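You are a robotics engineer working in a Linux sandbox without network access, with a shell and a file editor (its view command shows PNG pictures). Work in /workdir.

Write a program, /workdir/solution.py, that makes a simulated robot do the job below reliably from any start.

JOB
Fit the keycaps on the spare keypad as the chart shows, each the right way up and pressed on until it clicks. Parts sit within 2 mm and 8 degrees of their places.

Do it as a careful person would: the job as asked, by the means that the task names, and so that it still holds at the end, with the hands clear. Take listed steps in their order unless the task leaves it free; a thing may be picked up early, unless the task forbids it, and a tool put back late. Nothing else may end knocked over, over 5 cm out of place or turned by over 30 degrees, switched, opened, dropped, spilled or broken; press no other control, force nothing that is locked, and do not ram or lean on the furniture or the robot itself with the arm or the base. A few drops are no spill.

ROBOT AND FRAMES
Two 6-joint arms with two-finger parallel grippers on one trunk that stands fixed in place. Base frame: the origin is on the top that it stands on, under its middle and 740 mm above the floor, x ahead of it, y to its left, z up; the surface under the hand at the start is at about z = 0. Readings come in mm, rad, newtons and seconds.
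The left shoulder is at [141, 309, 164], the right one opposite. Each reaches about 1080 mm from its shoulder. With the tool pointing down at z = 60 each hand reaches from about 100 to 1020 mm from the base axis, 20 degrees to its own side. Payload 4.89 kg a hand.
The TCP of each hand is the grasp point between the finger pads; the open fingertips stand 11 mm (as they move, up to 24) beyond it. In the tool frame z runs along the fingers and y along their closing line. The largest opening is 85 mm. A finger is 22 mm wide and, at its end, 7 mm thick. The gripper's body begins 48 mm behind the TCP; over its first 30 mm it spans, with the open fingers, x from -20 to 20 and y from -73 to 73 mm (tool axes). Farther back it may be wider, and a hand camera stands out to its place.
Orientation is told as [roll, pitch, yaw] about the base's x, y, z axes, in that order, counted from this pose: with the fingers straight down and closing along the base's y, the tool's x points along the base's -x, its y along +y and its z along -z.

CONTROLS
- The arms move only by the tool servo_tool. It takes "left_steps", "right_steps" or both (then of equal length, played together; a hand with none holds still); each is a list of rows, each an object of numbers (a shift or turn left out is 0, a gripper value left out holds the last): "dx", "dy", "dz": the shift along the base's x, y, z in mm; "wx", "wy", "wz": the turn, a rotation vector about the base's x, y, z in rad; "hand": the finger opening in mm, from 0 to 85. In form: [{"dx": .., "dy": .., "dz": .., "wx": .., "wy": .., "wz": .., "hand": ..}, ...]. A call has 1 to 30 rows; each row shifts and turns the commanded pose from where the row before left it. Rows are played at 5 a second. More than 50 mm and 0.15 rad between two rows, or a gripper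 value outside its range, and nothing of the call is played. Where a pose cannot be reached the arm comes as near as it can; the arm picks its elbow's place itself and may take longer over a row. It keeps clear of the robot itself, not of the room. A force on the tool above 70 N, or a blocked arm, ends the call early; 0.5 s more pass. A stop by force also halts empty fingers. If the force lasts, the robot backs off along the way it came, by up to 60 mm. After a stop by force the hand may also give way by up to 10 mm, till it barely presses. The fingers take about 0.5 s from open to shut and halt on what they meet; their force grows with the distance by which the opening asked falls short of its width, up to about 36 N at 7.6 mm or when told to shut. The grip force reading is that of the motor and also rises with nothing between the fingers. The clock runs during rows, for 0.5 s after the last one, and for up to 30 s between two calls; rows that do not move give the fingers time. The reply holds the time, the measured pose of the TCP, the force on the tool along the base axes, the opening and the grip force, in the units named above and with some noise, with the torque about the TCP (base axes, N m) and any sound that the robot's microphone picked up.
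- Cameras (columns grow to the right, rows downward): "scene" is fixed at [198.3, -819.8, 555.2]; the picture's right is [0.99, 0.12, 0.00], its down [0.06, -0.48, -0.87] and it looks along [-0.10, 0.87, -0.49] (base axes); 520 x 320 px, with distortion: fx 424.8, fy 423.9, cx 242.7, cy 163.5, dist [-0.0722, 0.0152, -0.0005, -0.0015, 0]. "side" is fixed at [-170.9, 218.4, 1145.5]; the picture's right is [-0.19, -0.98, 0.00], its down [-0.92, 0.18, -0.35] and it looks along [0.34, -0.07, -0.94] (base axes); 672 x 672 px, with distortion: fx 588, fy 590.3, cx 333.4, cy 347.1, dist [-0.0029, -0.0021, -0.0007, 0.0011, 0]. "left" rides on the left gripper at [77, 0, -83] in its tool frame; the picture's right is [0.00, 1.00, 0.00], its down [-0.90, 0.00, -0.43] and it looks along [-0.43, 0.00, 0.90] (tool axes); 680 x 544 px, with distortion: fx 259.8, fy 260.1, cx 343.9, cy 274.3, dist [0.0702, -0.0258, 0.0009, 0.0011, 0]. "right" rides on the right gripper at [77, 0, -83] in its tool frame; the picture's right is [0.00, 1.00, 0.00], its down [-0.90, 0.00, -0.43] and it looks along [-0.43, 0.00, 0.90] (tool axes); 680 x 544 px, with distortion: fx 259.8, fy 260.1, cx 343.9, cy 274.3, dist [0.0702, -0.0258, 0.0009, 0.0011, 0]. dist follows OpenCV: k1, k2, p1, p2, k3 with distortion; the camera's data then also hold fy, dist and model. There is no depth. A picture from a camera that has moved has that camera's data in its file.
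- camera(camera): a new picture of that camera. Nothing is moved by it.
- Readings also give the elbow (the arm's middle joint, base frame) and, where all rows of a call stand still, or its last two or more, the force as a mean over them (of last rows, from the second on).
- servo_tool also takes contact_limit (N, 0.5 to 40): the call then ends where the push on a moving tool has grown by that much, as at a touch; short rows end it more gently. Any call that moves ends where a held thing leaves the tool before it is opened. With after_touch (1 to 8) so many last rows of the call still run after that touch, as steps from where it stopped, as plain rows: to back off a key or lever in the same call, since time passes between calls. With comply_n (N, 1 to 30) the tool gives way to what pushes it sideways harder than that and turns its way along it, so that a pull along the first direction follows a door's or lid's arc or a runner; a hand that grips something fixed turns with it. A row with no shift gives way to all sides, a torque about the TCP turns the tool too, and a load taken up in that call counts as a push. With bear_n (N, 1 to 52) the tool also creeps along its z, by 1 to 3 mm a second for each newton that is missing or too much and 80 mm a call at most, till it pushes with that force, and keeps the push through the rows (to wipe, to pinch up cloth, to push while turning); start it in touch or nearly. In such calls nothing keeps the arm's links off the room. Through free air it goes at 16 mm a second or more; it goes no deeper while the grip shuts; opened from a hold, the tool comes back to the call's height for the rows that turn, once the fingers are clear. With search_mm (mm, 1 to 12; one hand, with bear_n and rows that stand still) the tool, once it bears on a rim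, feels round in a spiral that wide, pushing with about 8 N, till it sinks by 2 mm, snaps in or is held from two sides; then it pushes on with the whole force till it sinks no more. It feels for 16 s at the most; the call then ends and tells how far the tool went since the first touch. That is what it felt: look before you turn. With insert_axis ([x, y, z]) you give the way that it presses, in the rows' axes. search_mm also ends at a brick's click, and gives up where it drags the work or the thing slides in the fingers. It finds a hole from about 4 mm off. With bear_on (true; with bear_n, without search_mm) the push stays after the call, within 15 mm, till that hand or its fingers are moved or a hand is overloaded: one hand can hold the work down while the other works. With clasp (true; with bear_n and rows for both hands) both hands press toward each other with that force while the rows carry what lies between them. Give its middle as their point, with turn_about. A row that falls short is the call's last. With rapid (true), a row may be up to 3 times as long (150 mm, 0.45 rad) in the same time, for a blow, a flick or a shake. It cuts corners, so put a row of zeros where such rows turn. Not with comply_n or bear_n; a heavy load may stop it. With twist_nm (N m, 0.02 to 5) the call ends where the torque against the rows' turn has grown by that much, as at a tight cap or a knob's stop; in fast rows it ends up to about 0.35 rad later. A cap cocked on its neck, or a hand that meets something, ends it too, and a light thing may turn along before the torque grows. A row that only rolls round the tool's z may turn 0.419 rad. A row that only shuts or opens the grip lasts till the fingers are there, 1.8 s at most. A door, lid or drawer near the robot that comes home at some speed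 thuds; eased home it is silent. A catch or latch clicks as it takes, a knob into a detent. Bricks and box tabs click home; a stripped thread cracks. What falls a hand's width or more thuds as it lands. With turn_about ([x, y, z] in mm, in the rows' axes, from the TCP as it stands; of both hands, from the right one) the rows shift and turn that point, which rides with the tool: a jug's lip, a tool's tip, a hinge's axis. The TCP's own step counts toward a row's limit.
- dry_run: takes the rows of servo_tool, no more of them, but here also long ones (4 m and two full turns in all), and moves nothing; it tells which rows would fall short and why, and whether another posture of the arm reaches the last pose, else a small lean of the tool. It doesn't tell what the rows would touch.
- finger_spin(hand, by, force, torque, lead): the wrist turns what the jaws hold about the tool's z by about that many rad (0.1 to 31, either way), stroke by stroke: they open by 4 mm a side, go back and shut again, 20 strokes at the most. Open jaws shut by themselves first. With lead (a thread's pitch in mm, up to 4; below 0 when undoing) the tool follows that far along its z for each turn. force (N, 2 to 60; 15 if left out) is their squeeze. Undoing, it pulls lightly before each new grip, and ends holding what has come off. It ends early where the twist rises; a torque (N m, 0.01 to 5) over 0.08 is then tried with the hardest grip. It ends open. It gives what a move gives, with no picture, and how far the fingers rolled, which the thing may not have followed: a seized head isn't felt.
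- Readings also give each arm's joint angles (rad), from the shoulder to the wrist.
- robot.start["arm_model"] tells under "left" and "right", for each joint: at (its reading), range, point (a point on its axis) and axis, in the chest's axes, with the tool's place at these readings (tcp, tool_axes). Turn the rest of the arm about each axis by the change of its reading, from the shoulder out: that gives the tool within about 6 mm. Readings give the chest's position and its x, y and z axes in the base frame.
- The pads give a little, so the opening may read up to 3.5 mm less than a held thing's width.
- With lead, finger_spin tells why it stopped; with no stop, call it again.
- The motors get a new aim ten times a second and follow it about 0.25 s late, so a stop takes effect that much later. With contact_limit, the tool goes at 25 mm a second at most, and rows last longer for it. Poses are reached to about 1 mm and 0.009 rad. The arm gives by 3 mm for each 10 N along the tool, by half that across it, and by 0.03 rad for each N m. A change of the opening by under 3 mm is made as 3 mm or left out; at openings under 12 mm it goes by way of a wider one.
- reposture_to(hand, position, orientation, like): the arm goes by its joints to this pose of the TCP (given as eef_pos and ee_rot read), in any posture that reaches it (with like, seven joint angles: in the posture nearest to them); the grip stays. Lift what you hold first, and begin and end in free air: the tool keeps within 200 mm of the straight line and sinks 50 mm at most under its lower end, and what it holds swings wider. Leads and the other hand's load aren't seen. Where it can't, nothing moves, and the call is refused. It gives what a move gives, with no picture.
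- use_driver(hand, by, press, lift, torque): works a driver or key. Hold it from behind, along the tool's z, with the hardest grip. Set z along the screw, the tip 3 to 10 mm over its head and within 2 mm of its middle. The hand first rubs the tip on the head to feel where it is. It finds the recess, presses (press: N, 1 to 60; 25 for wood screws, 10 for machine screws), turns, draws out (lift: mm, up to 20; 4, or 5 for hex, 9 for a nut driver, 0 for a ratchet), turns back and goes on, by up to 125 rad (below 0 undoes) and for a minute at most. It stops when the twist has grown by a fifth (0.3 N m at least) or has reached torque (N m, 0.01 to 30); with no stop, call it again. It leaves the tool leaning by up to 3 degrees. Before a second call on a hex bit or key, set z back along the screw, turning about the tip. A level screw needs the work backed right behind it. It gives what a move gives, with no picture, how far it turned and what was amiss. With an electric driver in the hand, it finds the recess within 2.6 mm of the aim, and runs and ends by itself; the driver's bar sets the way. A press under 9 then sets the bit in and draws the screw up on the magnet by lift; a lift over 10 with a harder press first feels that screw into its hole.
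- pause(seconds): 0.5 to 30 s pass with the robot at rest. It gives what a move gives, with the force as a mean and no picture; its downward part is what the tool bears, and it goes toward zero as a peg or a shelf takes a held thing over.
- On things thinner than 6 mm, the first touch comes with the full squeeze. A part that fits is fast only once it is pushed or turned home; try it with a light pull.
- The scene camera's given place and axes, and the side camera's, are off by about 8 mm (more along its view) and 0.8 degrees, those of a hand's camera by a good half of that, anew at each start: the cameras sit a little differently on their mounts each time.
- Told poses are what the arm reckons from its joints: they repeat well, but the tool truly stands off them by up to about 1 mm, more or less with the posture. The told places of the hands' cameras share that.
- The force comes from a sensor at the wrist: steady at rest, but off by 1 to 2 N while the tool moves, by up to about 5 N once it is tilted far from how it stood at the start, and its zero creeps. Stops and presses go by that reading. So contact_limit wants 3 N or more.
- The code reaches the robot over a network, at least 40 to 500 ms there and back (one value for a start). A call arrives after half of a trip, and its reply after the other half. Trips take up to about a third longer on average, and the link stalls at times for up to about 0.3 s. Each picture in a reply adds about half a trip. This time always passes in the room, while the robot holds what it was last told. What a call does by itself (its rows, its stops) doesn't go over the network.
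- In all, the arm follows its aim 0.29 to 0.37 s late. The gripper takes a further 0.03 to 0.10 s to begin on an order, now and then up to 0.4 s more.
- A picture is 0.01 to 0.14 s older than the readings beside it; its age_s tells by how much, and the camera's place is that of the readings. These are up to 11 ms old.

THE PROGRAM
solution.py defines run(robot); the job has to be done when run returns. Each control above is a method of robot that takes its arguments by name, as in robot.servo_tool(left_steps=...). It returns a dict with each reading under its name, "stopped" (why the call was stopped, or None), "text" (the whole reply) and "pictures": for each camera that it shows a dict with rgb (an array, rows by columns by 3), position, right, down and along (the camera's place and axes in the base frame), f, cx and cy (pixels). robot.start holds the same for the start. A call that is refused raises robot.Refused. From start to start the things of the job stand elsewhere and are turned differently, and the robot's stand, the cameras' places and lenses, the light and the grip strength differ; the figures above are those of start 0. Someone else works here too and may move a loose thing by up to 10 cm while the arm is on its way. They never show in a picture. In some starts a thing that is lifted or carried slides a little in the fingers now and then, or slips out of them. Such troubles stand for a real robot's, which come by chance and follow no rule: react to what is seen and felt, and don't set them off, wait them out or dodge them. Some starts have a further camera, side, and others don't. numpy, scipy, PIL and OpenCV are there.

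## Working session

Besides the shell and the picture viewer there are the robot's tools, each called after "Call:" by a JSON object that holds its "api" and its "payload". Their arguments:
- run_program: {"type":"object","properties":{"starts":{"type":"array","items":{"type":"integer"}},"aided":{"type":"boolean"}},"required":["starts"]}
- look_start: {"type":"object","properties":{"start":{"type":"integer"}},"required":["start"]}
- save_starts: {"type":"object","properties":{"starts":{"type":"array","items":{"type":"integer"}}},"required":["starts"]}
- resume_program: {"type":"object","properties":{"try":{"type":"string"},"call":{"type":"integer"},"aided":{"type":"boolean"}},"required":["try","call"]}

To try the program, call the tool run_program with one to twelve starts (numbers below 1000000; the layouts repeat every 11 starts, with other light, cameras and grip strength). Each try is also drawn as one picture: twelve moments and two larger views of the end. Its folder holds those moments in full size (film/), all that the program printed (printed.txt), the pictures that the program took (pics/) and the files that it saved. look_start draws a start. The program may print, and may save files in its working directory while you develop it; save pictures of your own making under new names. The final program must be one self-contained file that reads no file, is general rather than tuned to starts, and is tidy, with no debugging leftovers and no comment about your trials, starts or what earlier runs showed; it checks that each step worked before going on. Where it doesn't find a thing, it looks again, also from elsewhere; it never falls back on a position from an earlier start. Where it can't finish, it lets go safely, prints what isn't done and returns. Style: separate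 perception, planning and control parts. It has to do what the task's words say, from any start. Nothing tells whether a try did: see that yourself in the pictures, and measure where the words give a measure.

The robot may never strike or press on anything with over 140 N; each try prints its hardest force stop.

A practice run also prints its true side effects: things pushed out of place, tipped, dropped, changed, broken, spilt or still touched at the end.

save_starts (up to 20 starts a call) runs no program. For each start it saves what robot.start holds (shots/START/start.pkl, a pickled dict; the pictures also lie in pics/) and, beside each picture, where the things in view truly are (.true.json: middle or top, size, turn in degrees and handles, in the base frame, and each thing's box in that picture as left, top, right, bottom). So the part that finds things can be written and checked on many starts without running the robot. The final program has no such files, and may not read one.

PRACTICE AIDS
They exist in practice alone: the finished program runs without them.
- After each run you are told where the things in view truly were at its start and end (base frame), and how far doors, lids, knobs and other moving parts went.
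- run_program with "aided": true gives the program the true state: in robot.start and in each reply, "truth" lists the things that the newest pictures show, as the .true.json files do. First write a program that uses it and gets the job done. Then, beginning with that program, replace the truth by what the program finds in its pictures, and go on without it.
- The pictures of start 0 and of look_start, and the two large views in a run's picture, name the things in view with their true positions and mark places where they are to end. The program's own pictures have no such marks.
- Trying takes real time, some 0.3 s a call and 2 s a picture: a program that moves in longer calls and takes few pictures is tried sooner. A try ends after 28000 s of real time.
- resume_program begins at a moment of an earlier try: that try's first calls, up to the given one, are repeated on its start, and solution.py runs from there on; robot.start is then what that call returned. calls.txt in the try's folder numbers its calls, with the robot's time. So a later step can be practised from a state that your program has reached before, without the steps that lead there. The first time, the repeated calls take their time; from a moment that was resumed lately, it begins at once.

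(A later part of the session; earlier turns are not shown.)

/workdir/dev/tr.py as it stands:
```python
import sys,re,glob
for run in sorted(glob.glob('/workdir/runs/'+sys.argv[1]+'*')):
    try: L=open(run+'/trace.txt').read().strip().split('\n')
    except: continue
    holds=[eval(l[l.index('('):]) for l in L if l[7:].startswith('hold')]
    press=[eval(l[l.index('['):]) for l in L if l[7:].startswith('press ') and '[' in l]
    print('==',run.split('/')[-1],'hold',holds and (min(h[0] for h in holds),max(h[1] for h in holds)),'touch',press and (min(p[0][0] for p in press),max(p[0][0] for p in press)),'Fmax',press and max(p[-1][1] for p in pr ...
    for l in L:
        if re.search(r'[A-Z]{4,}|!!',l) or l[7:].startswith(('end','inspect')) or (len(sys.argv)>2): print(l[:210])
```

Call:
{"api": "run_program", "payload": {"starts": [90,101,95]}}

```text
start 90: the program ran to its end; ended at 1450 s after 853 calls; force stops 0; side effects: none; picture: runs/026_start90/film.png
truly, at the start (base frame, mm): seven keycap middle [6.0, -298.0, 7.0], turned -78.0 degrees; eight keycap middle [99.0, 90.0, 7.0], turned 177.0 degrees; nine keycap middle [85.0, -194.0, 7.0], turned -67.0 degrees; five keycap middle [165.0, -331.0, 7.0], turned -130.0 degrees; six keycap middle [70.0, -110.0, 7.0], turned 143.0 degrees; one keycap middle [88.0, 173.0, 7.0], turned 60.0 degrees; two keycap middle [175.0, -428.0, 7.0], turned 61.0 degrees; three keycap middle [107.0, 240.0, 7.0], turned -52.0 degrees; clear keycap middle [101.0, 39.0, 7.0], turned -12.0 degrees; delete keycap middle [115.0, -269.0, 7.0], turned -26.0 degrees; double zero keycap middle [-5.0, -148.0, 7.0], turned -79.0 degrees; zero keycap middle [192.0, 124.0, 7.0], turned 137.0 degrees; enter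 keycap middle [197.0, -258.0, 7.0], turned 28.0 degrees; keypad chart middle [350.0, -175.0, 133.0], turned -84.0 degrees
truly, at the end (base frame, mm): seven keycap middle [206.0, -71.0, 33.0], turned -89.0 degrees; eight keycap middle [206.0, -96.0, 33.0], turned -91.0 degrees; nine keycap middle [206.0, -120.0, 33.0], turned -90.0 degrees; four keycap middle [181.0, -71.0, 33.0], turned -90.0 degrees; five keycap middle [181.0, -95.0, 33.0], turned -90.0 degrees; six keycap middle [181.0, -120.0, 33.0], turned -90.0 degrees; one keycap middle [59.0, 0.0, 7.0], turned -30.0 degrees; two keycap middle [156.0, -95.0, 33.0], turned -91.0 degrees; three keycap middle [156.0, -120.0, 33.0], turned -90.0 degrees; clear keycap middle [206.0, -146.0, 33.0], turned -92.0 degrees; delete keycap middle [181.0, -145.0, 33.0], turned -90.0 degrees; double zero keycap middle [131.0, -120.0, 33.0], turned -91.0 degrees; zero keycap middle [131.0, -83.0, 33.0], turned -90.0 degrees; enter keycap middle [143.0, -146.0, 33.0], turned -90.0 degrees
Not fitted: 1.

start 101: the program ran to its end; ended at 2309 s after 1315 calls; force stops 1, the hardest at 70 N; side effects: none; picture: runs/026_start101/film.png
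truly, at the start (base frame, mm): seven keycap middle [6.0, -298.0, 7.0], turned -78.0 degrees; eight keycap middle [99.0, 90.0, 7.0], turned 177.0 degrees; nine keycap middle [85.0, -194.0, 7.0], turned -67.0 degrees; four keycap middle [250.0, 192.0, 7.0], turned -104.0 degrees; five keycap middle [165.0, -331.0, 7.0], turned -130.0 degrees; six keycap middle [70.0, -110.0, 7.0], turned 143.0 degrees; one keycap middle [88.0, 173.0, 7.0], turned 60.0 degrees; two keycap middle [175.0, -428.0, 7.0], turned 61.0 degrees; three keycap middle [107.0, 240.0, 7.0], turned -52.0 degrees; clear keycap middle [101.0, 39.0, 7.0], turned -12.0 degrees; delete keycap middle [115.0, -269.0, 7.0], turned -26.0 degrees; double zero keycap middle [-5.0, -148.0, 7.0], turned -79.0 degrees; zero keycap middle [192.0, 124.0, 7.0], turned 137.0 degrees; enter keycap middle [197.0, -258.0, 7.0], turned 28.0 degrees; keypad chart middle [350.0, -175.0, 133.0], turned -84.0 degrees
truly, at the end (base frame, mm): seven keycap middle [206.0, -70.0, 33.0], turned -89.0 degrees; eight keycap middle [250.0, -176.0, 7.0], turned -60.0 degrees; nine keycap middle [54.0, -22.0, 7.0], turned 86.0 degrees; four keycap middle [181.0, -70.0, 33.0], turned -90.0 degrees; five keycap middle [181.0, -96.0, 33.0], turned -90.0 degrees; six keycap middle [181.0, -120.0, 33.0], turned -90.0 degrees; one keycap middle [156.0, -70.0, 33.0], turned -90.0 degrees; two keycap middle [156.0, -95.0, 33.0], turned -90.0 degrees; three keycap middle [156.0, -120.0, 33.0], turned -90.0 degrees; clear keycap middle [206.0, -146.0, 33.0], turned -90.0 degrees; delete keycap middle [181.0, -146.0, 33.0], turned -90.0 degrees; double zero keycap middle [131.0, -120.0, 33.0], turned -89.0 degrees; zero keycap middle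 [131.0, -83.0, 33.0], turned -90.0 degrees; enter keycap middle [143.0, -145.0, 33.0], turned -90.0 degrees; keypad chart middle [359.0, -174.0, 133.0], turned -85.0 degrees
Not fitted: 8, 9.

start 95: the program ran to its end; ended at 1204 s after 814 calls; force stops 0; side effects: none; picture: runs/026_start95/film.png
truly, at the start (base frame, mm): seven keycap middle [3.0, -183.0, 7.0], turned 85.0 degrees; eight keycap middle [81.0, 234.0, 7.0], turned 93.0 degrees; nine keycap middle [231.0, -150.0, 7.0], turned 145.0 degrees; four keycap middle [72.0, 106.0, 7.0], turned -87.0 degrees; five keycap middle [83.0, -270.0, 7.0], turned 179.0 degrees; six keycap middle [-19.0, 199.0, 7.0], turned 44.0 degrees; one keycap middle [217.0, 232.0, 7.0], turned 14.0 degrees; two keycap middle [127.0, -254.0, 7.0], turned 117.0 degrees; three keycap middle [-8.0, 252.0, 7.0], turned 165.0 degrees; clear keycap middle [165.0, 155.0, 7.0], turned 23.0 degrees; delete keycap middle [224.0, -214.0, 7.0], turned 177.0 degrees; double zero keycap middle [98.0, -211.0, 7.0], turned 166.0 degrees; zero keycap middle [223.0, 129.0, 7.0], turned 175.0 degrees; enter keycap middle [319.0, -269.0, 7.0], turned -52.0 degrees; keypad chart middle [438.0, 53.0, 133.0], turned -82.0 degrees
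truly, at the end (base frame, mm): seven keycap middle [205.0, 30.0, 33.0], turned -89.0 degrees; eight keycap middle [205.0, 5.0, 33.0], turned -90.0 degrees; nine keycap middle [206.0, -20.0, 33.0], turned -90.0 degrees; four keycap middle [180.0, 30.0, 33.0], turned -89.0 degrees; five keycap middle [180.0, 5.0, 33.0], turned -90.0 degrees; six keycap middle [181.0, -20.0, 33.0], turned -90.0 degrees; one keycap middle [155.0, 30.0, 33.0], turned -90.0 degrees; two keycap middle [155.0, 5.0, 33.0], turned -91.0 degrees; three keycap middle [156.0, -20.0, 33.0], turned -90.0 degrees; clear keycap middle [206.0, -45.0, 33.0], turned -90.0 degrees; delete keycap middle [181.0, -45.0, 33.0], turned -90.0 degrees; double zero keycap middle [131.0, -20.0, 33.0], turned -90.0 degrees; zero keycap middle [130.0, 17.0, 33.0], turned -90.0 degrees; enter keycap middle [143.0, -45.0, 33.0], turned -90.0 degrees; keypad chart middle [438.0, 53.0, 133.0], turned -82.0 degrees
All keycaps are fitted.
```

```bash
cd /workdir && cat dev/build.sh && wc -l src/* && python dev/tr.py 026 | cut -c1-260 | grep -v REFUSED | head -300
```

```text
#!/bin/bash
# usage: build.sh DROPS   (practice build)  |  build.sh --final
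cd /workdir
if [ "$1" == "--final" ]; then cat src/*.py > solution.py; else (cat src/*.py; echo; echo "DROPS = \"$1\""; cat dev/wrap.py) > solution.py; fi
python -c "import ast;ast.parse(open('solution.py').read())"
  172 src/a_head.py
  115 src/b1_view.py
   59 src/b2_legends.py
   89 src/b3_keypad.py
   46 src/b4_chart.py
  117 src/b5_caps.py
  107 src/b5c_tumbled.py
  133 src/b6_scene.py
  442 src/c_plan.py
  153 src/d_control.py
  410 src/e_job.py
 1843 total
== 026_start101 hold (0.95, 1.0) touch (1.3, 1.6) Fmax 25.1
 156 l DELIBERATE DROP S 8 [ 241.1 -187.1   12. ]
 162 l SEARCHED table 8 [ 222.6 -223.2   62.9] ['8(0.99) [ 240.8 -185.5    7. ] tilt 0']
 250 l DELIBERATE DROP M 9 [ 63.8 -18.5  15.9]
 277 l EXAMINE 9 [162.5 -99.5  38. ] (85, 85, 12) -> None
 282 l SEARCHED table 9 [100.9 -11.9  68.2] ['9(0.97) [ 55.  -22.2   7. ] tilt 0']
 361 l take 7(0.99) [   7.5 -297.8    7. ] tilt 0 rpy [  0.  -15.  -78.7] INDIRECT 55 w 20.0 20.0 
 369 l SET DOWN 7(1.00) [  40. -240.    7.] tilt 0 rpy [  0.2 -15.2 -90.1]
 411 l take 6(0.99) [  70.4 -109.8    7. ] tilt 0 rpy [  0.    0.  -37.1] INDIRECT 77 w 20.0 20.0 
 419 l SET DOWN 6(1.00) [  40. -180.    7.] tilt 0 rpy [ -0.2   0.  -89.9]
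 468 l EXAMINE 8 [ 240.7 -185.7    7. ] (15, 15, 6) -> 8(1.00) [ 240.8 -185.     7. ] tilt 0
 484 l TAKE FAILED 8(0.99) [ 240.6 -184.9    7. ] tilt 0 rpy [ -22.8    1.  -231.8] INDIRECT 123 w 24.7 20.4 ('stopped in row 1 (left hand): the force on the tool passed i', [230.8, -192.1, 35.9])
 508 l EXAMINE 8 [ 240.6 -184.9    7. ] (15, 15, 6) -> None
 511 l SEARCHED table 8 [ 240.6 -184.9    7. ] ['8(0.98) [ 247.  -179.5    7. ] tilt 0']
 529 l EXAMINE 8 [ 247.  -179.5    7. ] (15, 15, 6) -> 8(1.00) [ 245.7 -180.     7. ] tilt 0
 545 l TAKE FAILED 8(0.98) [ 246.  -179.6    7. ] tilt 0 rpy [ -29.4   14.2 -238.9] INDIRECT 189 w 18.7 13.4 ('stopped in row 1 (left hand): the force on the tool passed i', [230.8, -192.1, 35.9])
 569 l EXAMINE 8 [ 246.  -179.6    7. ] (15, 15, 6) -> None
 572 l SEARCHED table 8 [ 246.  -179.6    7. ] ['8(0.98) [ 250.5 -175.4    7. ] tilt 0']
 588 l EXAMINE 9 [ 55.  -22.2   7. ] (15, 15, 6) -> 9(1.00) [ 54.6 -21.9   7. ] tilt 0
 588 l LOOK 9(1.00) [ 54.6 -21.9   7. ] tilt 0 -> None
 662 r SET DOWN 00(1.00) [ 40. 240.   7.] tilt 0 rpy [ -0.2   0.1 180.1]
 749 r take 5(0.98) [ 165.2 -331.6    7. ] tilt 0 rpy [ 0.  30.  49.7] INDIRECT 70 w 20.0 20.0 
 757 r SET DOWN 5(1.00) [  40. -150.    7.] tilt 0 rpy [-0.2 30.   0. ]
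 807 r take 2(0.99) [ 174.7 -428.3    7. ] tilt 0 rpy [ -0.   45.  -29.5] INDIRECT 90 w 20.0 20.0 
 819 r SET DOWN 2(1.00) [  40. -150.    7.] tilt 0 rpy [  0.2  45.5 179.8]
 846 r !! Dropped in handle 2 slipped out of the fingers [ -12.4 -294.8   77.5    0.5   -0.5    4.3]
 872 r EXAMINE 2 [ 190.4 -330.4    7. ] (15, 15, 6) -> 2(1.00) [ 190.9 -329.8    7. ] tilt 180
 872 r SEARCHED table 2 [ -12.4 -294.8   77.5] ['2(1.00) [ 190.9 -329.8    7. ] tilt 180']
 892 r EXAMINE 2 [ 190.9 -329.8    7. ] (15, 15, 6) -> 2(1.00) [ 190.6 -329.9    7. ] tilt 180
 908 r take 2(1.00) [ 190.6 -329.9    7. ] tilt 180 rpy [   0.   -37.  -110.9] INDIRECT 232 w 20.0 20.0 
 918 r SET DOWN 2(1.00) [160. 120.  10.] tilt 90 rpy [ -0.7  53.2 -90.6]
 932 r EXAMINE 2 [160. 120.  10.] (15, 15, 6) -> 2(1.00) [161.2 120.7  10. ] tilt 90
 942 r take 2(1.00) [161.2 120.7  10. ] tilt 90 rpy [  0.  -37.  -91.2] INDIRECT 87 w 20.0 20.0 
 950 r SET DOWN 2(1.00) [130. 150.   7.] tilt 0 rpy [ -0.3  53.  -90. ]
 962 r EXAMINE 2 [130. 150.   7.] (15, 15, 6) -> 2(1.00) [130.6 150.1   7. ] tilt 0
1015 r EXAMINE 8 [ 250.3 -176.3    7. ] (15, 15, 6) -> None
1018 r SEARCHED table 8 [ 250.3 -176.3    7. ] ['8(0.98) [ 249.6 -176.4    7. ] tilt 0']
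1018 r LOOK 9(0.97) [ 54.8 -22.2   7. ] tilt 0 -> None
1044 r EXAMINE 8 [ 249.6 -176.4    7. ] (15, 15, 6) -> None
1047 r SEARCHED table 8 [ 249.6 -176.4    7. ] ['8(0.98) [ 250.  -176.3    7. ] tilt 0']
1047 r LOOK 9(0.97) [ 54.8 -22.2   7. ] tilt 0 -> None
1085 l EXAMINE 8 [ 250.  -176.3    7. ] (15, 15, 6) -> None
1090 l SEARCHED table 8 [ 250.  -176.3    7. ] ['8(0.99) [ 250.6 -175.9    7. ] tilt 0']
1090 l LOOK 9(0.97) [ 55.4 -22.3   7. ] tilt 0 -> None
1110 l EXAMINE 8 [ 250.6 -175.9    7. ] (15, 15, 6) -> None
1113 l SEARCHED table 8 [ 250.6 -175.9    7. ] ['8(0.99) [ 250.5 -174.8    7. ] tilt 0']
1113 l LOOK 9(0.97) [ 54.7 -20.4   7. ] tilt 0 -> None
1149 r EXAMINE 8 [ 250.5 -174.8    7. ] (15, 15, 6) -> None
1152 r SEARCHED table 8 [ 250.5 -174.8    7. ] ['8(0.97) [ 250.1 -176.7    7. ] tilt 0']
1152 r LOOK 9(0.96) [ 55.2 -22.    7. ] tilt 0 -> None
1178 r EXAMINE 8 [ 250.1 -176.7    7. ] (15, 15, 6) -> None
1181 r SEARCHED table 8 [ 250.1 -176.7    7. ] ['8(0.98) [ 249.7 -176.4    7. ] tilt 0']
1181 r LOOK 9(0.96) [ 55.2 -22.    7. ] tilt 0 -> None
1217 l EXAMINE 8 [ 249.7 -176.4    7. ] (15, 15, 6) -> None
1220 l SEARCHED table 8 [ 249.7 -176.4    7. ] ['8(0.99) [ 250.3 -175.2    7. ] tilt 0']
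1220 l LOOK 9(0.96) [ 54.6 -21.    7. ] tilt 0 -> None
1242 l EXAMINE 8 [ 250.3 -175.2    7. ] (15, 15, 6) -> None
1245 l SEARCHED table 8 [ 250.3 -175.2    7. ] ['8(0.99) [ 250.4 -175.5    7. ] tilt 0']
1247 l DRAG 9(0.98) [ 55.1 -21.8   7. ] tilt 0 rpy [-0.2  3.4 30.9] ('stopped in row 11 (right hand): the force on the tool change', [155.8, -95.1, 65.0]) None
1281 r EXAMINE 8 [ 250.4 -175.5    7. ] (15, 15, 6) -> None
1284 r SEARCHED table 8 [ 250.4 -175.5    7. ] ['8(0.98) [ 249.9 -176.4    7. ] tilt 0']
1284 r LOOK 9(0.98) [ 55.1 -21.8   7. ] tilt 0 -> None
1310 r EXAMINE 8 [ 249.9 -176.4    7. ] (15, 15, 6) -> None
1313 r SEARCHED table 8 [ 249.9 -176.4    7. ] ['8(0.98) [ 250.3 -176.1    7. ] tilt 0']
1313 r LOOK 9(0.98) [ 55.1 -21.8   7. ] tilt 0 -> None
1315 r end 2309.4 missing ['8', '9']
== 026_start90 hold (0.96, 0.8) touch (1.4, 1.8) Fmax 36.1
 256 l DELIBERATE DROP M 1 [69.6 -2.3 14.6]
 262 l SEARCHED table 1 [111.4   6.4  63.9] ['1(0.96) [59.2 -0.1  7. ] tilt 0']
 289 l DELIBERATE DROP S 4 [ 243.7 -184.    12.8]
 295 l SEARCHED table 4 [ 202.7 -198.4   62. ] ['4(0.98) [ 239.7 -186.6    7. ] tilt 0']
 377 l take 7(0.99) [   6.1 -298.8    7. ] tilt 0 rpy [ -0.  -15.  -78.5] INDIRECT 55 w 20.1 20.0 
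 385 l SET DOWN 7(1.00) [  40. -240.    7.] tilt 0 rpy [ -0.1 -15.5 -90.3]
 428 l take 6(0.99) [  69.5 -110.5    7. ] tilt 0 rpy [  0.    0.  -37.1] INDIRECT 77 w 20.1 20.0 
 436 l SET DOWN 6(1.00) [  40. -180.    7.] tilt 0 rpy [  0.2   0.  -89.8]
 487 l EXAMINE 4 [ 239.7 -186.6    7. ] (15, 15, 6) -> 4(1.00) [ 243.5 -184.9   12. ] tilt 44
 500 l take 4(1.00) [ 243.5 -184.9   12. ] tilt 44 rpy [ 33.2 -10.7 -73.9] INDIRECT 105 w 20.5 21.4 
 508 l SET DOWN 4(1.00) [ 190. -240.    7.] tilt 0 rpy [ -0.2 -17.  -90.1]
 522 l EXAMINE 4 [ 190. -240.    7.] (15, 15, 6) -> 4(1.00) [ 191.7 -240.4    7. ] tilt 0
 571 l EXAMINE 1 [59.  -0.1  7. ] (15, 15, 6) -> 1(1.00) [59.1  0.1  7. ] tilt 0
 571 l LOOK 1(1.00) [59.1  0.1  7. ] tilt 0 -> None
 663 r take 5(0.99) [ 164.5 -331.7    7. ] tilt 0 rpy [ 0.  30.  49.6] INDIRECT 70 w 20.1 20.0 
 671 r SET DOWN 5(1.00) [  40. -150.    7.] tilt 0 rpy [-0.3 30.2 -0.2]
 721 r take 2(0.99) [ 174.2 -428.     7. ] tilt 0 rpy [  0.   45.  -29.3] INDIRECT 92 w 20.1 20.0 
 735 r SET DOWN 2(1.00) [160.  90.   7.] tilt 0 rpy [ -0.3  45.3 -90.4]
 811 r LOOK 1(1.00) [59.1  0.1  7. ] tilt 0 -> None
 811 r LOOK 1(1.00) [59.1  0.1  7. ] tilt 0 -> None
 821 l LOOK 1(1.00) [59.1  0.1  7. ] tilt 0 -> None
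 821 l LOOK 1(1.00) [59.1  0.1  7. ] tilt 0 -> None
 831 r LOOK 1(1.00) [59.1  0.1  7. ] tilt 0 -> None
 831 r LOOK 1(1.00) [59.1  0.1  7. ] tilt 0 -> None
 841 l LOOK 1(1.00) [59.1  0.1  7. ] tilt 0 -> None
 841 l LOOK 1(1.00) [59.1  0.1  7. ] tilt 0 -> None
 851 r LOOK 1(1.00) [59.1  0.1  7. ] tilt 0 -> None
 851 r LOOK 1(1.00) [59.1  0.1  7. ] tilt 0 -> None
 853 r end 1449.6 missing ['1']
== 026_start95 hold (0.96, 1.0) touch (1.4, 2.1) Fmax 37.9
 301 l DELIBERATE DROP M 00 [ 65.2 -12.6  24.3]
 326 l EXAMINE 00 [161.6   0.9  38. ] (85, 85, 12) -> None
 343 l EXAMINE 00 [ 53.4 -35.2  10. ] (15, 15, 6) -> 00(1.00) [ 55.2 -35.4  10. ] tilt 90
 343 l SEARCHED table 00 [106.3 -13.3  74.1] ['00(1.00) [ 55.2 -35.4  10. ] tilt 90']
 432 l DELIBERATE DROP B 5 [151.2 391.   12.5]
 438 l SEARCHED table 5 [190.1 374.1  62.1] ['5(0.99) [145.6 390.6   7. ] tilt 0']
 629 r EXAMINE 5 [146.5 393.5   7. ] (15, 15, 6) -> 5(1.00) [146.7 391.7   7. ] tilt 0
 645 r take 5(0.99) [146.5 392.7   7. ] tilt 0 rpy [  0. -30. 153.] INDIRECT 92 w 20.1 20.0 
 653 r SET DOWN 5(1.00) [160. 300.   7.] tilt 0 rpy [  0.2 -29.9 180.2]
 702 r EXAMINE 00 [ 55.2 -35.4  10. ] (15, 15, 6) -> 00(1.00) [ 55.4 -35.8  10. ] tilt 90
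 713 r take 00(1.00) [ 55.4 -35.8  10. ] tilt 90 rpy [  0. -30. 182.] INDIRECT 273 w 13.9 14.0 
 723 r SET DOWN 00(1.00) [100. 180.  10.] tilt 90 rpy [  0.  -30.5  90. ]
 740 r EXAMINE 00 [100. 180.  10.] (15, 15, 6) -> 00(1.00) [100.1 180.5  10. ] tilt 90
 751 r take 00(1.00) [100.1 180.5  10. ] tilt 90 rpy [  0.  -37.   -0.1] INDIRECT 87 w 20.1 20.0 
 759 r SET DOWN 00(1.00) [ 40. 180.   7.] tilt 0 rpy [-0.1 53.1  0.3]
 776 r EXAMINE 00 [ 40. 180.   7.] (15, 15, 6) -> 00(1.00) [ 39.8 180.1   7. ] tilt 0
 812 r inspect [] worst (0.99, 0.0)
 814 r end 1204.1 missing []
```

```bash
cd /workdir && cat src/a_head* src/b1_view* src/b6_scene* src/c_plan*
```

```text
"""Fit the loose keycaps on the spare keypad as its chart shows.

Units are mm, rad and N, in the robot's base frame unless said otherwise.
A pose is a tool's [x, y, z, roll, pitch, yaw]; a frame is a 4x4 matrix.
The frames of the keypad and of a cap have x to the reader's right, y away
from the reader and z up.
"""
import base64
import collections
import contextlib
import copy
import functools
import itertools
import re
from dataclasses import dataclass

import cv2
import numpy as np
from scipy.ndimage import map_coordinates
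from scipy.optimize import least_squares, linear_sum_assignment
from scipy.sparse.csgraph import dijkstra
from scipy.spatial.transform import Rotation
from scipy.special import ndtr

# =============================================================================
# The parts
# =============================================================================

NAMES = ("0", "1", "2", "3", "4", "5", "6", "7", "8", "9", "00", "CLR", "DEL", "ENT")
PITCH = 25.0
CAP_WIDTH = 20.0
CAP_HEIGHT = 14.0
STEM_TOP = 36.0
FITTED_TOP = 40.0
STEM_WIDTH = 8.2
KEY_SPACE = ((-48, -48, 0), (48, 48, FITTED_TOP))  # lowest and highest corner
KEYPAD_BOXES = (  # the same for the case, the switches, the card rail and the screw tabs
    ((-86, -80, 0), (66, 66, 22)),
    ((-46, -46, 0), (46, 46, 26)),
    ((-84, -76, 0), (-65, 60, 30)),
    ((-108, -21, 0), (88, 6, 6)),
)
CHART_WIDTH, CHART_LENGTH, CHART_FOOT, CHART_LEAN = 420.0, 300.0, 5.0, np.radians(60)
CHART_PANEL = ((-193.5, 12.5), (51.0, 255.5))  # the dark picture of the keypad on the board
CHART_KEYS, CHART_PITCH = (-71.5, 140.0), 54.5  # middle and pitch of its keys

MIRROR = {"right": np.array([1.0, 1.0, 1.0]), "left": np.array([1.0, -1.0, 1.0])}
ARM_BASE = np.array([60.0, -420.0, 164.0])  # of the right arm; the left one is its mirror image
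TIP_REACH = 23.4  # of nearly shut fingers beyond the TCP


def keys_spanned(name):
    """Columns and rows of stems that a cap covers."""
    return {"0": (2, 1), "ENT": (1, 2)}.get(name, (1, 1))


def cap_size(name):
    return np.append(CAP_WIDTH + PITCH * (np.array(keys_spanned(name)) - 1), CAP_HEIGHT)


def cell_offset(column, row):
    """Place of a cell, in pitches from the middle of the key field; row 0 is the far one."""
    return np.array([column - 1.5, 1.5 - row])


# =============================================================================
# Geometry
# =============================================================================

UP = np.array([0.0, 0.0, 1.0])
TOOL_DOWN = np.diag([-1.0, 1.0, -1.0])
SQUARE = np.array([[1.0, 1.0], [-1.0, 1.0], [-1.0, -1.0], [1.0, -1.0]])
CORNERS = np.array(list(itertools.product((-0.5, 0.5), repeat=3)))
CUBE_TURNS = np.rint(Rotation.create_group("O").as_matrix())
RANDOM = np.random.default_rng(0)


def wrap(angle):
    return (angle + np.pi) % (2 * np.pi) - np.pi


def frame(position, axes=None):
    result = np.eye(4)
    result[:3, 3] = position
    if axes is not None:
        result[:3, :3] = axes
    return result


def level_frames(places):
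    """Upright frames for rows of x, y, z and yaw."""
    frames = np.tile(np.eye(4), (len(places), 1, 1))
    frames[:, :3, 3] = places[:, :3]
    frames[:, :3, :3] = Rotation.from_rotvec(places[:, 3:] * [0, 0, 1]).as_matrix()
    return frames


def level_frame(x, y, z, yaw):
    return level_frames(np.array([[x, y, z, yaw]], float))[0]


def nudge(motion):
    """Frame of a shift and a rotation vector."""
    return frame(motion[:3], cv2.Rodrigues(np.array(motion[3:6], float))[0])


def apply(matrix, points):
    return np.asarray(points, float) @ matrix[:3, :3].T + matrix[:3, 3]


def placed(points, frames):
    """The points as they lie in each of the frames."""
    return points @ frames[:, :3, :3].transpose(0, 2, 1) + frames[:, None, :3, 3]


def inverse(matrix):
    return frame(-matrix[:3, 3] @ matrix[:3, :3], matrix[:3, :3].T)


def yaw_of(matrix):
    return np.arctan2(matrix[1, 0], matrix[0, 0])


def tool_axes(poses):
    return Rotation.from_euler("xyz", np.asarray(poses)[..., 3:]).as_matrix() @ TOOL_DOWN


def tool_frame(pose):
    return frame(pose[:3], tool_axes(pose))


def tool_poses(frames):
    return np.hstack([frames[:, :3, 3], Rotation.from_matrix(frames[:, :3, :3] @ TOOL_DOWN).as_euler("xyz")])


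def make_pose(x, y, z, yaw=0.0, pitch=0.0, roll=0.0):
    return np.array([x, y, z, roll, pitch, yaw], float)


def raised(pose, height):
    return pose + [0, 0, height, 0, 0, 0]


def backed(poses, distance):
    """Poses drawn back along the fingers."""
    return np.concatenate([poses[..., :3] - distance * tool_axes(poses)[..., 2], poses[..., 3:]], -1)


def grid(*axes):
    """All combinations of the given values, one to a row."""
    return np.stack(np.meshgrid(*axes, indexing="ij"), -1).reshape(-1, len(axes)).astype(float)


def box_distance(points, low, high):
    """Signed distance from a box along the axes."""
    low, high = np.asarray(low, float), np.asarray(high, float)
    beyond = np.abs(points - (low + high) / 2) - (high - low) / 2
    return np.linalg.norm(np.maximum(beyond, 0), axis=-1) + np.minimum(beyond.max(-1), 0)


def segment_distance(points, start, end):
    span, offset = end - start, points - start
    share = np.clip((offset * span).sum(-1) / (span * span).sum(-1), 0, 1)
    return np.linalg.norm(offset - share[..., None] * span, axis=-1)


def column_distance(points, x, y, radius, top):
    """Distance from an upright cylinder that stands on the table."""
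    outward = np.hypot(points[..., 0] - x, points[..., 1] - y) - radius
    upward = points[..., 2] - top
    return np.hypot(np.maximum(outward, 0), np.maximum(upward, 0)) + np.minimum(np.maximum(outward, upward), 0)


# =============================================================================
# Perception
# =============================================================================

CAMERA_IN_TOOL = frame((77, 0, -83), np.array([[0, 1, 0], [-0.903, 0, -0.43], [-0.43, 0, 0.903]]).T)
FOCAL_LENGTH, PICTURE_BLUR, FINGERTIP_ROW = 260.0, 0.8, 315  # pixels


class View:
    """A picture of a hand camera; mount is the correction to the camera's told place."""

    def __init__(self, picture, mount):
        self.colour = picture["rgb"].astype(np.float32)
        self.light = self.colour[..., 1].copy()
        axes = np.array([picture["right"], picture["down"], picture["along"]], float).T
        self.told = frame(picture["position"], Rotation.from_matrix(axes).as_matrix())
        self.frame = self.told @ mount
        self.focal = np.array([picture["f"], picture.get("fy", picture["f"])])
        self.centre = np.array([picture["cx"], picture["cy"]])
        self.distortion = picture.get("dist", np.zeros(5))

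    def remount(self, mount):
        self.frame = self.told @ mount

    def project(self, points, camera=None):
        """Columns and rows of points; those out of the lens's field fall far outside the picture."""
        local = apply(inverse(self.frame if camera is None else camera), points)
        depth = np.maximum(local[..., 2], 1e-3)
        x, y = local[..., 0] / depth, local[..., 1] / depth
        k1, k2, p1, p2, k3 = self.distortion
        r2 = np.minimum(x * x + y * y, 2.6)
        radial = 1 + r2 * (k1 + r2 * (k2 + r2 * k3))
        bent = [x * radial + 2 * p1 * x * y + p2 * (r2 + 2 * x * x), y * radial + p1 * (r2 + 2 * y * y) + 2 * p2 * x * y]
        return np.clip(np.stack(bent, -1), -9, 9) * self.focal + self.centre

    def sample(self, points):
        """Lightness at points, NaN outside the picture."""
        pixels = self.project(points)
        return map_coordinates(self.light, [pixels[..., 1], pixels[..., 0]], order=1, cval=np.nan)

    def pixel_size(self, point):
        """Length on a level face at the point that one pixel covers, in the coarser direction."""
        steps = self.project(point + np.eye(3)[:2]) - self.project(point)
        return 1 / max(np.linalg.svd(steps, compute_uv=False)[1], 1e-3)

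    def blurred(self, pixels):
        view = copy.copy(self)
        view.light = cv2.GaussianBlur(self.light, (0, 0), pixels)
        return view

    def edges(self, blur):
        """Edges as complex numbers: the size (up to 1) tells their sharpness, the angle is twice that of their normal."""
        level = np.log(cv2.GaussianBlur(self.colour, (0, 0), PICTURE_BLUR) + 12)
        slope = cv2.Sobel(level, -1, 1, 0, scale=1 / 8) + 1j * cv2.Sobel(level, -1, 0, 1, scale=1 / 8)
        field = (slope**2).sum(-1) / ((np.abs(slope) ** 2).sum(-1) + 0.035**2)
        return cv2.GaussianBlur(field.real, (0, 0), blur) + 1j * cv2.GaussianBlur(field.imag, (0, 0), blur)


def in_free_field(camera, points):
    """Which points a hand camera at that frame shows clear of the fingers and the picture's edges."""
    x, y, depth = np.moveaxis(apply(inverse(camera), points), -1, 0)
    return (np.abs(x) < 1.1 * depth) & (y > -0.9 * depth) & (y < 0.1 * depth)


def standardised(values):
    """Rows of values with mean 0 and length 1; NaN counts as the mean."""
    known = ~np.isnan(values)
    values = np.where(known, values, 0)
    values = known * (values - values.sum(-1, keepdims=True) / np.maximum(known.sum(-1, keepdims=True), 1))
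    return values / (np.linalg.norm(values, axis=-1, keepdims=True) + 1e-6)


class Pattern:
    """Points of a thing in its own frame, and how light each of them looks; a shaded one ignores soft shadows."""

    def __init__(self, points, shades, shaded=False):
        self.points = np.asarray(points, float)
        x, y, _ = self.points.T
        self.shadows = np.linalg.qr(np.column_stack([x**0, x, y, x * x, x * y, y * y]))[0][:, :6 * shaded]
        self.shades = self.contrast(np.asarray(shades, float))

    def contrast(self, light):
        light = standardised(light)
        return standardised(light - light @ self.shadows @ self.shadows.T) if self.shadows.size else light

    @classmethod
    def of_groups(cls, *groups):
        return cls(np.vstack([points for points, _ in groups]),
                   np.concatenate([np.full(len(points), shade) for points, shade in groups]))

    def scores(self, view, frames):
        """Correlation with the picture if the thing stood at each of the frames."""
        chunks = np.array_split(frames, 1 + len(frames) * len(self.points) // 300_000)
        return np.concatenate([self.contrast(view.sample(placed(self.points, chunk))) @ self.shades for chunk in chunks])

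    def search(self, view, frames):
        scores = self.scores(view, frames)
        return frames[scores.argmax()], scores.max()

    def refine(self, views, start, free):
        """Best frame near the start and its correlation; free lists the shifts (0-2) and turns (3-5) to vary."""
        def moved(values):
            motion = np.zeros(6)
            motion[list(free)] = values - 1
            return start @ nudge(motion * [1, 1, 1, 0.1, 0.1, 0.1])

        def misfit(values):
            points = apply(moved(values), self.points)
            return np.concatenate([self.contrast(view.sample(points)) - self.shades for view in views])

        fit = least_squares(misfit, np.ones(len(free)), diff_step=0.02, xtol=2e-3, ftol=1e-4, max_nfev=25)
        return moved(fit.x), 1 - fit.cost / len(views)


# =============================================================================
# The scene
# =============================================================================

class Scene:
    """What is known of the things on the table."""

    FAILURE_COST = 400

    def __init__(self):
        self.keypad = None
        self.chart = None
        self.cells = {}
        self.loose = []
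        self.fitted = set()
        self.upset = set()  # names of caps that may not stand upright
        self.last_places = {}
        self.failed_grasps = []

    @property
    def missing(self):
        return set(NAMES) - self.fitted

    @property
    def unseen(self):
        return self.missing - {cap.name for cap in self.loose}

    def failure_costs(self, poses):
        """For each tool pose, a cost for the grasps that have failed with the fingers in much the same place."""
        axes, count = tool_axes(poses), np.zeros(len(poses))
        for failed in self.failed_grasps:
            aligned = np.abs((axes * tool_axes(failed)).sum(1)).min(1) > 0.99
            count += aligned & (np.linalg.norm(poses[:, :3] - failed[:3], axis=1) < 4)
        return self.FAILURE_COST * count

    def seat(self, name):
        """Frame of a cap that is fitted in its place."""
        return self.keypad @ frame([*PITCH * cell_offset(*self.cells[name]), FITTED_TOP - CAP_HEIGHT / 2])

    def on_its_stem(self, cap):
        offset = inverse(self.seat(cap.name)) @ cap.frame
        return np.hypot(*offset[:2, 3]) < 3 and abs(offset[2, 3]) < 5.5 and np.trace(offset[:3, :3]) > 2.9

    def seat_is_free(self, name):
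        """Whether no cap lies on the keypad where the fingers need room to fit this one."""
        outline = apply(self.seat(name), CORNERS * cap_size(name))
        return not any(cap.on_keypad and cap.gap(outline).min() < 14 for cap in self.loose)

    def put(self, cap):
        """Takes in a cap, in place of what was known of its place and its name."""
        self.loose = [old for old in self.loose
                      if old.distance(cap) > 16 and not (old.name == cap.name and min(old.score, cap.score) > SURE)] + [cap]

    def note(self, caps):
        """Takes in those of the caps seen in one picture that no better knowledge speaks against."""
        for cap in caps:
            rivals = [old for old in self.loose if old.distance(cap) < 16]
            if cap.name in self.missing or cap.score < SURE:
                if all(old.stands and cap.score > min(old.score, SURE) for old in rivals):
                    self.put(cap)

    def forget(self, cap):
        if cap in self.loose:
            self.loose.remove(cap)
            self.last_places[cap.name] = cap.middle

    def lose(self, name, place):
        """Notes that a cap lies in some way near a place."""
        self.fitted.discard(name)
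        self.upset.add(name)
        self.last_places[name] = place

    @staticmethod
    def bases_distance(points, top):
        return np.min([column_distance(points, *(ARM_BASE * mirror)[:2], 75, top) for mirror in MIRROR.values()], 0)

    @staticmethod
    def mast_distance(points):
        """Distance from the robot's camera mast: its foot, its plate and its pole."""
        return np.min([
            column_distance(points, 0, 0, 51, 40),
            column_distance(points, 0, 0, 44, 80),
            box_distance(points, (-125, -28, 79), (75, 28, 98)),
            segment_distance(points, np.array([0, 0, 98.0]), np.array([-200, 0, 920.0])) - 22,
        ], 0)

    def chart_distance(self, points):
        """Distance from the chart with its stand; until it is found, from wherever it might be."""
        if self.chart is None:
            return box_distance(points, (240, -450, 0), (700, 350, 270))
< truncated lines 378-592 >
...rames[:, :3, 3] = tips + (low + high)[:, None] / 2 * axes[:, :, 1] - tip_reach(width)[:, None] * axes[:, :, 2]
    return frames, width, between.mean(1) * size.prod() / width


@dataclass
class Load:
    """A cap in the fingers and its frame in the tool's."""
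    name: str
    frame: np.ndarray

    def poses(self, frames):
        """Tool poses that bring the cap to the frames."""
        return tool_poses(frames @ inverse(self.frame))


@dataclass
class Grasp:
    """A way to take a cap. A direct one holds it so that it can be fitted; the awkwardness of a plain one is 0."""
    pose: np.ndarray
    width: float
    opening: float
    awkwardness: float
    direct: bool

    @property
    def over(self):
        return backed(self.pose, APPROACH)


class Planner:
    """Tells how much room one arm has among the things of the scene, and finds ways for it."""

    def __init__(self, scene, hand, idle_pose):
        self.scene, self.hand = scene, hand
        self.idle = solve_arm("left" if hand == "right" else "right", idle_pose[None])[1]
        self.refused = np.zeros((0, 6))

    def avoid(self, pose):
        """Keeps away from a pose that the arm could not be brought to."""
        self.refused = np.vstack([self.refused, pose])

    def room(self, poses, opening, load=None, spare=None, touching=False):
        """For each pose the least clearance beyond the safety margins; below 0 it is too tight.

        The spare cap is no obstacle; when touching, nothing low is one for the fingers.
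        """
        poses = np.atleast_2d(poses)
        joints, links = solve_arm(self.hand, poses)
        turn = tool_axes(poses).transpose(0, 2, 1)
        middles, radii = gripper_spheres(opening)
        fine = finger_points(opening)
        if load is not None:
            fine = np.vstack([fine, apply(load.frame, cap_points(load.name, 12))])
        fine, gripper = (points @ turn + poses[:, None, :3] for points in (fine, middles))

        def beads(name, count):
            start, end, radius = links[name]
            return np.linspace(start, end, count).transpose(1, 0, 2), np.full(count, radius)

        def joined(*groups):
            return np.concatenate([g[0] for g in groups], 1), np.concatenate([g[1] for g in groups])

        def from_links(points, chosen):
            return np.min([segment_distance(points, a[:, None], b[:, None]) - r for a, b, r in chosen], 0)

        fingers = fine[:, ::7]
        hand = joined((fingers, np.zeros(fingers.shape[1])), (gripper, radii))
        wrist = joined(beads("wrist 1", 5), beads("wrist 2", 5), beads("wrist 3", 4))
        limbs = joined(wrist, beads("forearm", 10), beads("elbow", 3), beads("upper arm", 9))
        whole = joined(hand, limbs)
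        own = [links[name] for name in ("column", "shoulder", "upper arm")]
        scene = self.scene
        gaps = [
            300 * np.minimum(joints - JOINT_LOW, JOINT_HIGH - joints),
            travel(poses[:, None], self.refused) - 20,
            from_links(hand[0], own) - hand[1] - 26,
            from_links(wrist[0], own) - wrist[1] - 40,
            from_links(whole[0], self.idle.values()) - whole[1] - 25,
            scene.bases_distance(gripper, 100) - radii - 18,
            scene.bases_distance(fingers, 100) - 5,
            scene.mast_distance(whole[0]) - whole[1] - 5,
            scene.chart_distance(limbs[0]) - limbs[1] - 34,
            scene.chart_distance(gripper) - radii - 12,
            scene.chart_distance(fingers) - 4,
            scene.keypad_distance(gripper) - radii - 5,
            gripper[..., 2] - radii - GROUND_CLEARANCE,
        ]
        room = np.min([gap.min(1, initial=np.inf) for gap in gaps], 0)
        low = fine[..., 2].min(1) < FITTED_TOP + 2 * CAP_HEIGHT
        if low.any() and not touching:
            each_key = spare is not None and spare.on_keypad
            gaps = [scene.keypad_distance(fine[low], each_key) - 1, scene.caps_distance(fine[low], spare) - 1,
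                    scene.caps_distance(gripper[low], spare) - radii - 3]
            room[low] = np.min([room[low], *(gap.min(1) for gap in gaps)], 0)
        return room

    def grasps(self, cap):
        """Ways in which this arm can take the cap; the more awkward kinds only if there are few others."""
        found = []
        if cap.stands:
            found = [grasp for grasp in self._grasps(cap, PLAIN_GRIPS, True)
                     if self.can_fit(Load(cap.name, inverse(tool_frame(grasp.pose)) @ cap.frame))]
            usual = LEANING_GRIPS
        else:
            usual = SHALLOW_GRIPS if cap.on_keypad else np.vstack([TURNING_GRIPS, LEANING_GRIPS])
        for grips in (usual, ODD_GRIPS):
            if sum(grasp.awkwardness < self.scene.FAILURE_COST for grasp in found) < 4:
                found += self._grasps(cap, grips, False)
        return found

    def _grasps(self, cap, grips, direct):
        """Those of the ways to grip that hold enough of the cap, allow to set it down, and have room."""
        grips = grips[np.abs(FACES[grips[:, 0].astype(int)] @ cap.frame[2, :3]) < 0.75]
        frames, width, area = grip_frames(cap, grips)
        held = np.linalg.inv(frames) @ cap.frame
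        askew = np.degrees(np.arccos(np.minimum(np.abs(held[:, 1, :3]).max(1), 1)))
        turns = turns_after_landing(cap.name, squeezed(held), 2).min(1)
        poses = unwound(self.hand, tool_poses(frames))
        _, _, pitch, _, offset, _, spare = grips.T
        opening = np.ceil(width + spare - 0.1)
        room = np.where((area > 35) & np.isfinite(turns), np.inf, 0)
        for way, openings in ((0, opening), (APPROACH / 2, opening), (APPROACH, opening), (0, np.round(width))):
            for value in np.unique(openings[room > 0]):
                chosen = (openings == value) & (room > 0)
                room[chosen] = np.minimum(room[chosen], self.room(backed(poses[chosen], way), value, spare=cap))
        awkwardness = (2.5 * askew + np.abs(pitch) + 2 * np.abs(offset) + 8 * (spare < 8) + 6 * (width > CAP_WIDTH + 1)
                       + 3 * np.maximum(5 - room, 0) + np.maximum(75 - area, 0) + self.scene.failure_costs(poses))
        if not direct:
            awkwardness += 40 + TURN_COST * turns * (0.2 if cap.on_keypad else 1)
        return [Grasp(poses[i], width[i], opening[i], awkwardness[i], direct) for i in np.flatnonzero(room > 0)]

    def best_grasp(self, cap, start):
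        return min(self.grasps(cap), key=lambda grasp: grasp.awkwardness + travel(start, grasp.over) / 25, default=None)

    def awkwardness(self, cap):
        return min((grasp.awkwardness for grasp in self.grasps(cap)), default=np.inf)

    def drags(self, cap, start):
        """Ways to draw a cap out of a tight spot: a pose whose shut fingers rest on it, and a level shift; best first."""
        scene, size = self.scene, cap_size(cap.name)
        outline = apply(cap.frame, cap_points(cap.name, 7))
        headings = np.linspace(0, 2 * np.pi, 36, endpoint=False)
        shifts = DRAG * np.column_stack([np.cos(headings), np.sin(headings), 0 * headings])
        gaps = scene.clearance(outline + np.linspace(0 * shifts, shifts, 8)[:, :, None], cap).min(-1)
        gains = np.where((gaps > min(gaps[0, 0], 1) - 1.5).all(0), gaps[-1] - gaps[0], 0)
        if gains.max() < 3:
            return []
        ways = RANDOM.choice(np.flatnonzero(gains > gains.max() / 2), len(TOUCHES))
        offsets = (TOUCHES[:, :3] * (size / 2 - 4)) @ cap.frame[:3, :3].T * [1, 1, 0]
        corners = grid([-11, 11], [-7, 7], [TIP_REACH]) @ tool_axes(TOUCHES).transpose(0, 2, 1)
        lowest = corners[np.arange(len(corners)), corners[..., 2].argmin(1)]
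        tops = offsets + [*cap.middle[:2], outline[:, 2].max()]
        poses = unwound(self.hand, np.column_stack([tops - lowest, TOUCHES[:, 3:]]))
        moves = np.column_stack([shifts[ways], np.zeros((len(ways), 3))])
        room = np.full(len(poses), np.inf)
        for share, way in ((0, 0), (0, APPROACH / 2), (0, APPROACH), (0.5, 0), (1, 0), (1, APPROACH / 2)):
            free = room > 0
            if free.any():
                room[free] = np.minimum(room[free], self.room(backed(poses + share * moves, way)[free], 0, spare=cap))
        cost = 3 * np.linalg.norm(offsets, axis=1) - gains[ways] - 3 * np.minimum(room, 8) + travel(start, poses) / 50
        return [(poses[i], moves[i]) for i in np.argsort(cost) if room[i] > 0]

    def can_fit(self, load):
        over_seat = frame([0, 0, HOVER]) @ self.scene.seat(load.name)
        hover = unwound(self.hand, load.poses(over_seat[None]))[0]
        return self.room(np.array([hover, raised(hover, -HOVER)]), CAP_WIDTH + 6, touching=True).min() > 0

    def rests(self, load, start):
        """Poses that set the carried cap down on a free spot, as near upright as may be, and the cap as it then lies.

        The nearest come first, but for those from which this arm could not turn the cap further.
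        """
        size = cap_size(load.name)
        spots = grid(np.arange(40, 400, 30), np.arange(-330, 331, 30), [CAP_HEIGHT / 2])
        spots = spots[np.minimum(self.scene.caps_distance(spots), self.scene.keypad_distance(spots)) > 30 + size.max() / 2]
        plain = [self.room(unwound(self.hand, np.column_stack([spots + 25 * UP, np.tile(yaw * UP, (len(spots), 1))])), 32)
                 for yaw in np.arange(4) * np.pi / 2]
        spots = spots[np.sort(plain, 0)[1] > 8]
        turns = turns_after_landing(load.name, load.frame[None], 0.5)[0][(CUBE_TURNS[:, 2] @ FACES.T).argmax(1)]
        for lacking in np.unique(turns[np.isfinite(turns)]):
            frames = np.array([frame([*spot[:2], np.abs(turn[2]) @ size / 2], turn)
                               for turn in CUBE_TURNS[turns == lacking] for spot in spots])
            poses = unwound(self.hand, load.poses(frames))
            room = np.min([self.room(backed(poses, way), 55, load) for way in (0, APPROACH)], 0)
            dead_ends = []
            for i in np.argsort(np.where(room > 0, travel(start, poses), np.inf))[:(room > 0).sum()]:
                cap = Cap(load.name, frames[i])
                if cap.stands or self._can_turn(cap, lacking):
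                    yield poses[i], cap
                else:
                    dead_ends.append((poses[i], cap))
            yield from dead_ends

    def _can_turn(self, cap, turns):
        return any(grasp.awkwardness < TURN_COST * turns - 20 for grasp in self._grasps(cap, TURNING_GRIPS, False))

    def viewpoints(self, point, radius, taken, start):
        """Poses that show the surroundings of a point; first those that are farthest from above and from the eyes taken."""
        poses = look_poses(point, np.arange(12) * np.pi / 6, [-0.55, -0.3, 0, 0.3], [165, 215, 255],
                           [(0, -0.35), (0, -0.65), (-0.6, -0.3), (0.6, -0.3)])
        poses = unwound(self.hand, poses)
        poses = poses[(self.room(poses, 34) > 5) & (poses[:, 2] > point[2] + 58)]
        cameras = np.array([tool_frame(pose) @ CAMERA_IN_TOOL for pose in poses]).reshape(-1, 4, 4)
        eyes, around = cameras[:, :3, 3], point + radius * grid([-1, 0, 1], [-1, 0, 1], [0])
        rays = np.vstack([eyes, point + UP, *taken]) - point
        lengths = np.linalg.norm(rays, axis=1)
        rays, avoided = np.split(rays / lengths[:, None], [len(eyes)])
        novelty = np.linalg.norm(rays[:, None] - avoided, axis=-1).min(1)
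        coverage = np.array([in_free_field(camera, around).mean() for camera in cameras])
        merit = np.minimum(novelty, 0.75) + coverage - lengths[:len(eyes)] / 500 - travel(start, poses) / 3000
        shown = [i for i in np.argsort(-merit) if novelty[i] > 0.2 and rays[i, 2] > 0.6]
        return [poses[i] for i in shown[:60] if self.scene.in_sight(eyes[i], point + [[0, 0, 0], [0, 0, 10]]).all()]

    def lookouts(self, points, interest, start):
        """Poses high over the table that show the most interesting points, best first."""
        poses = RANDOM.uniform((0, -420, 90, 0, -0.3, -np.pi), (400, 420, 230, 0, 0.5, np.pi), (700, 6))
        poses = unwound(self.hand, poses)
        poses = poses[self.room(poses, 34) > 10]
        cameras = [tool_frame(pose) @ CAMERA_IN_TOOL for pose in poses]
        shown = np.array([in_free_field(camera, points) & legible(camera, points, 1.2) for camera in cameras])
        effort = 1 + travel(start, poses) / 1500
        best = np.argsort(-(shown @ interest) / effort)[:25]
        gain = [interest[shown[i]] @ self.scene.in_sight(cameras[i][:3, 3], points[shown[i]]) / effort[i] for i in best]
        return poses[best[np.argsort(gain)[::-1]]]

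    def route(self, start, goal, opening, load=None, caution=0.0):
        """Poses to pass on the way to the goal, from a lazily checked roadmap; None if there is no way."""
        def room(poses):
            return self.room(poses, opening, load)

        def passable(a, b, room_a, room_b):
            poses = sweep(a, b)
            travelled = np.linspace(0, 1, len(poses)) * travel(a, b)
            wanted = np.minimum(min(room_a, 4) - 0.5 + travelled / 20, min(room_b, 4) - 0.5 + travelled[::-1] / 20)
            return (room(poses) >= np.minimum(wanted, 3) + caution * (travelled > 30) * (travelled[::-1] > 30)).all()

        nodes = np.array([start, goal])
        for count in (0, 120, 500):
            nodes = np.vstack([nodes[:2], self._waypoints(start, goal, count)])
            rooms = room(nodes)
            keep = (rooms > 4 + caution) | (np.arange(len(nodes)) < 2)
            nodes, rooms = nodes[keep], rooms[keep]
            cost = travel(nodes[:, None], nodes) + 40
            checked = set()
            for _ in range(count + 1):
                before = dijkstra(cost, indices=0, return_predecessors=True)[1]
                if before[1] < 0:
                    break
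                path = [1]
                while path[0] != 0:
                    path.insert(0, before[path[0]])
                for a, b in zip(path, path[1:]):
                    if (a, b) not in checked and not passable(nodes[a], nodes[b], rooms[a], rooms[b]):
                        cost[a, b] = cost[b, a] = 0
                        break
                    checked.add((a, b))
                else:
                    return list(nodes[path[1:]])
        return None

    def _waypoints(self, start, goal, count):
        """Random poses, half of them near the straight way and half anywhere over the work area."""
        ends = RANDOM.choice([0, 0, 1, 1, 0.25, 0.5, 0.75], (count, 1))
        poses = start + ends * (goal - start)
        poses[:, :2] += RANDOM.normal(size=(count, 2)) * RANDOM.uniform(10, 120, (count, 1))
        poses[:, 2] += RANDOM.choice([0, 0, 20, 60, 150], count)
        poses[1::2, :2] = RANDOM.uniform((100, -350), (380, 350), (count // 2, 2))
        poses[1::4, 2] = RANDOM.uniform(min(start[2], goal[2], 350), 400, len(poses[1::4]))
        poses[::3, 5] = start[5] + RANDOM.choice([0, 0.5, 1], len(poses[::3])) * (goal[5] - start[5])
        return poses
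```

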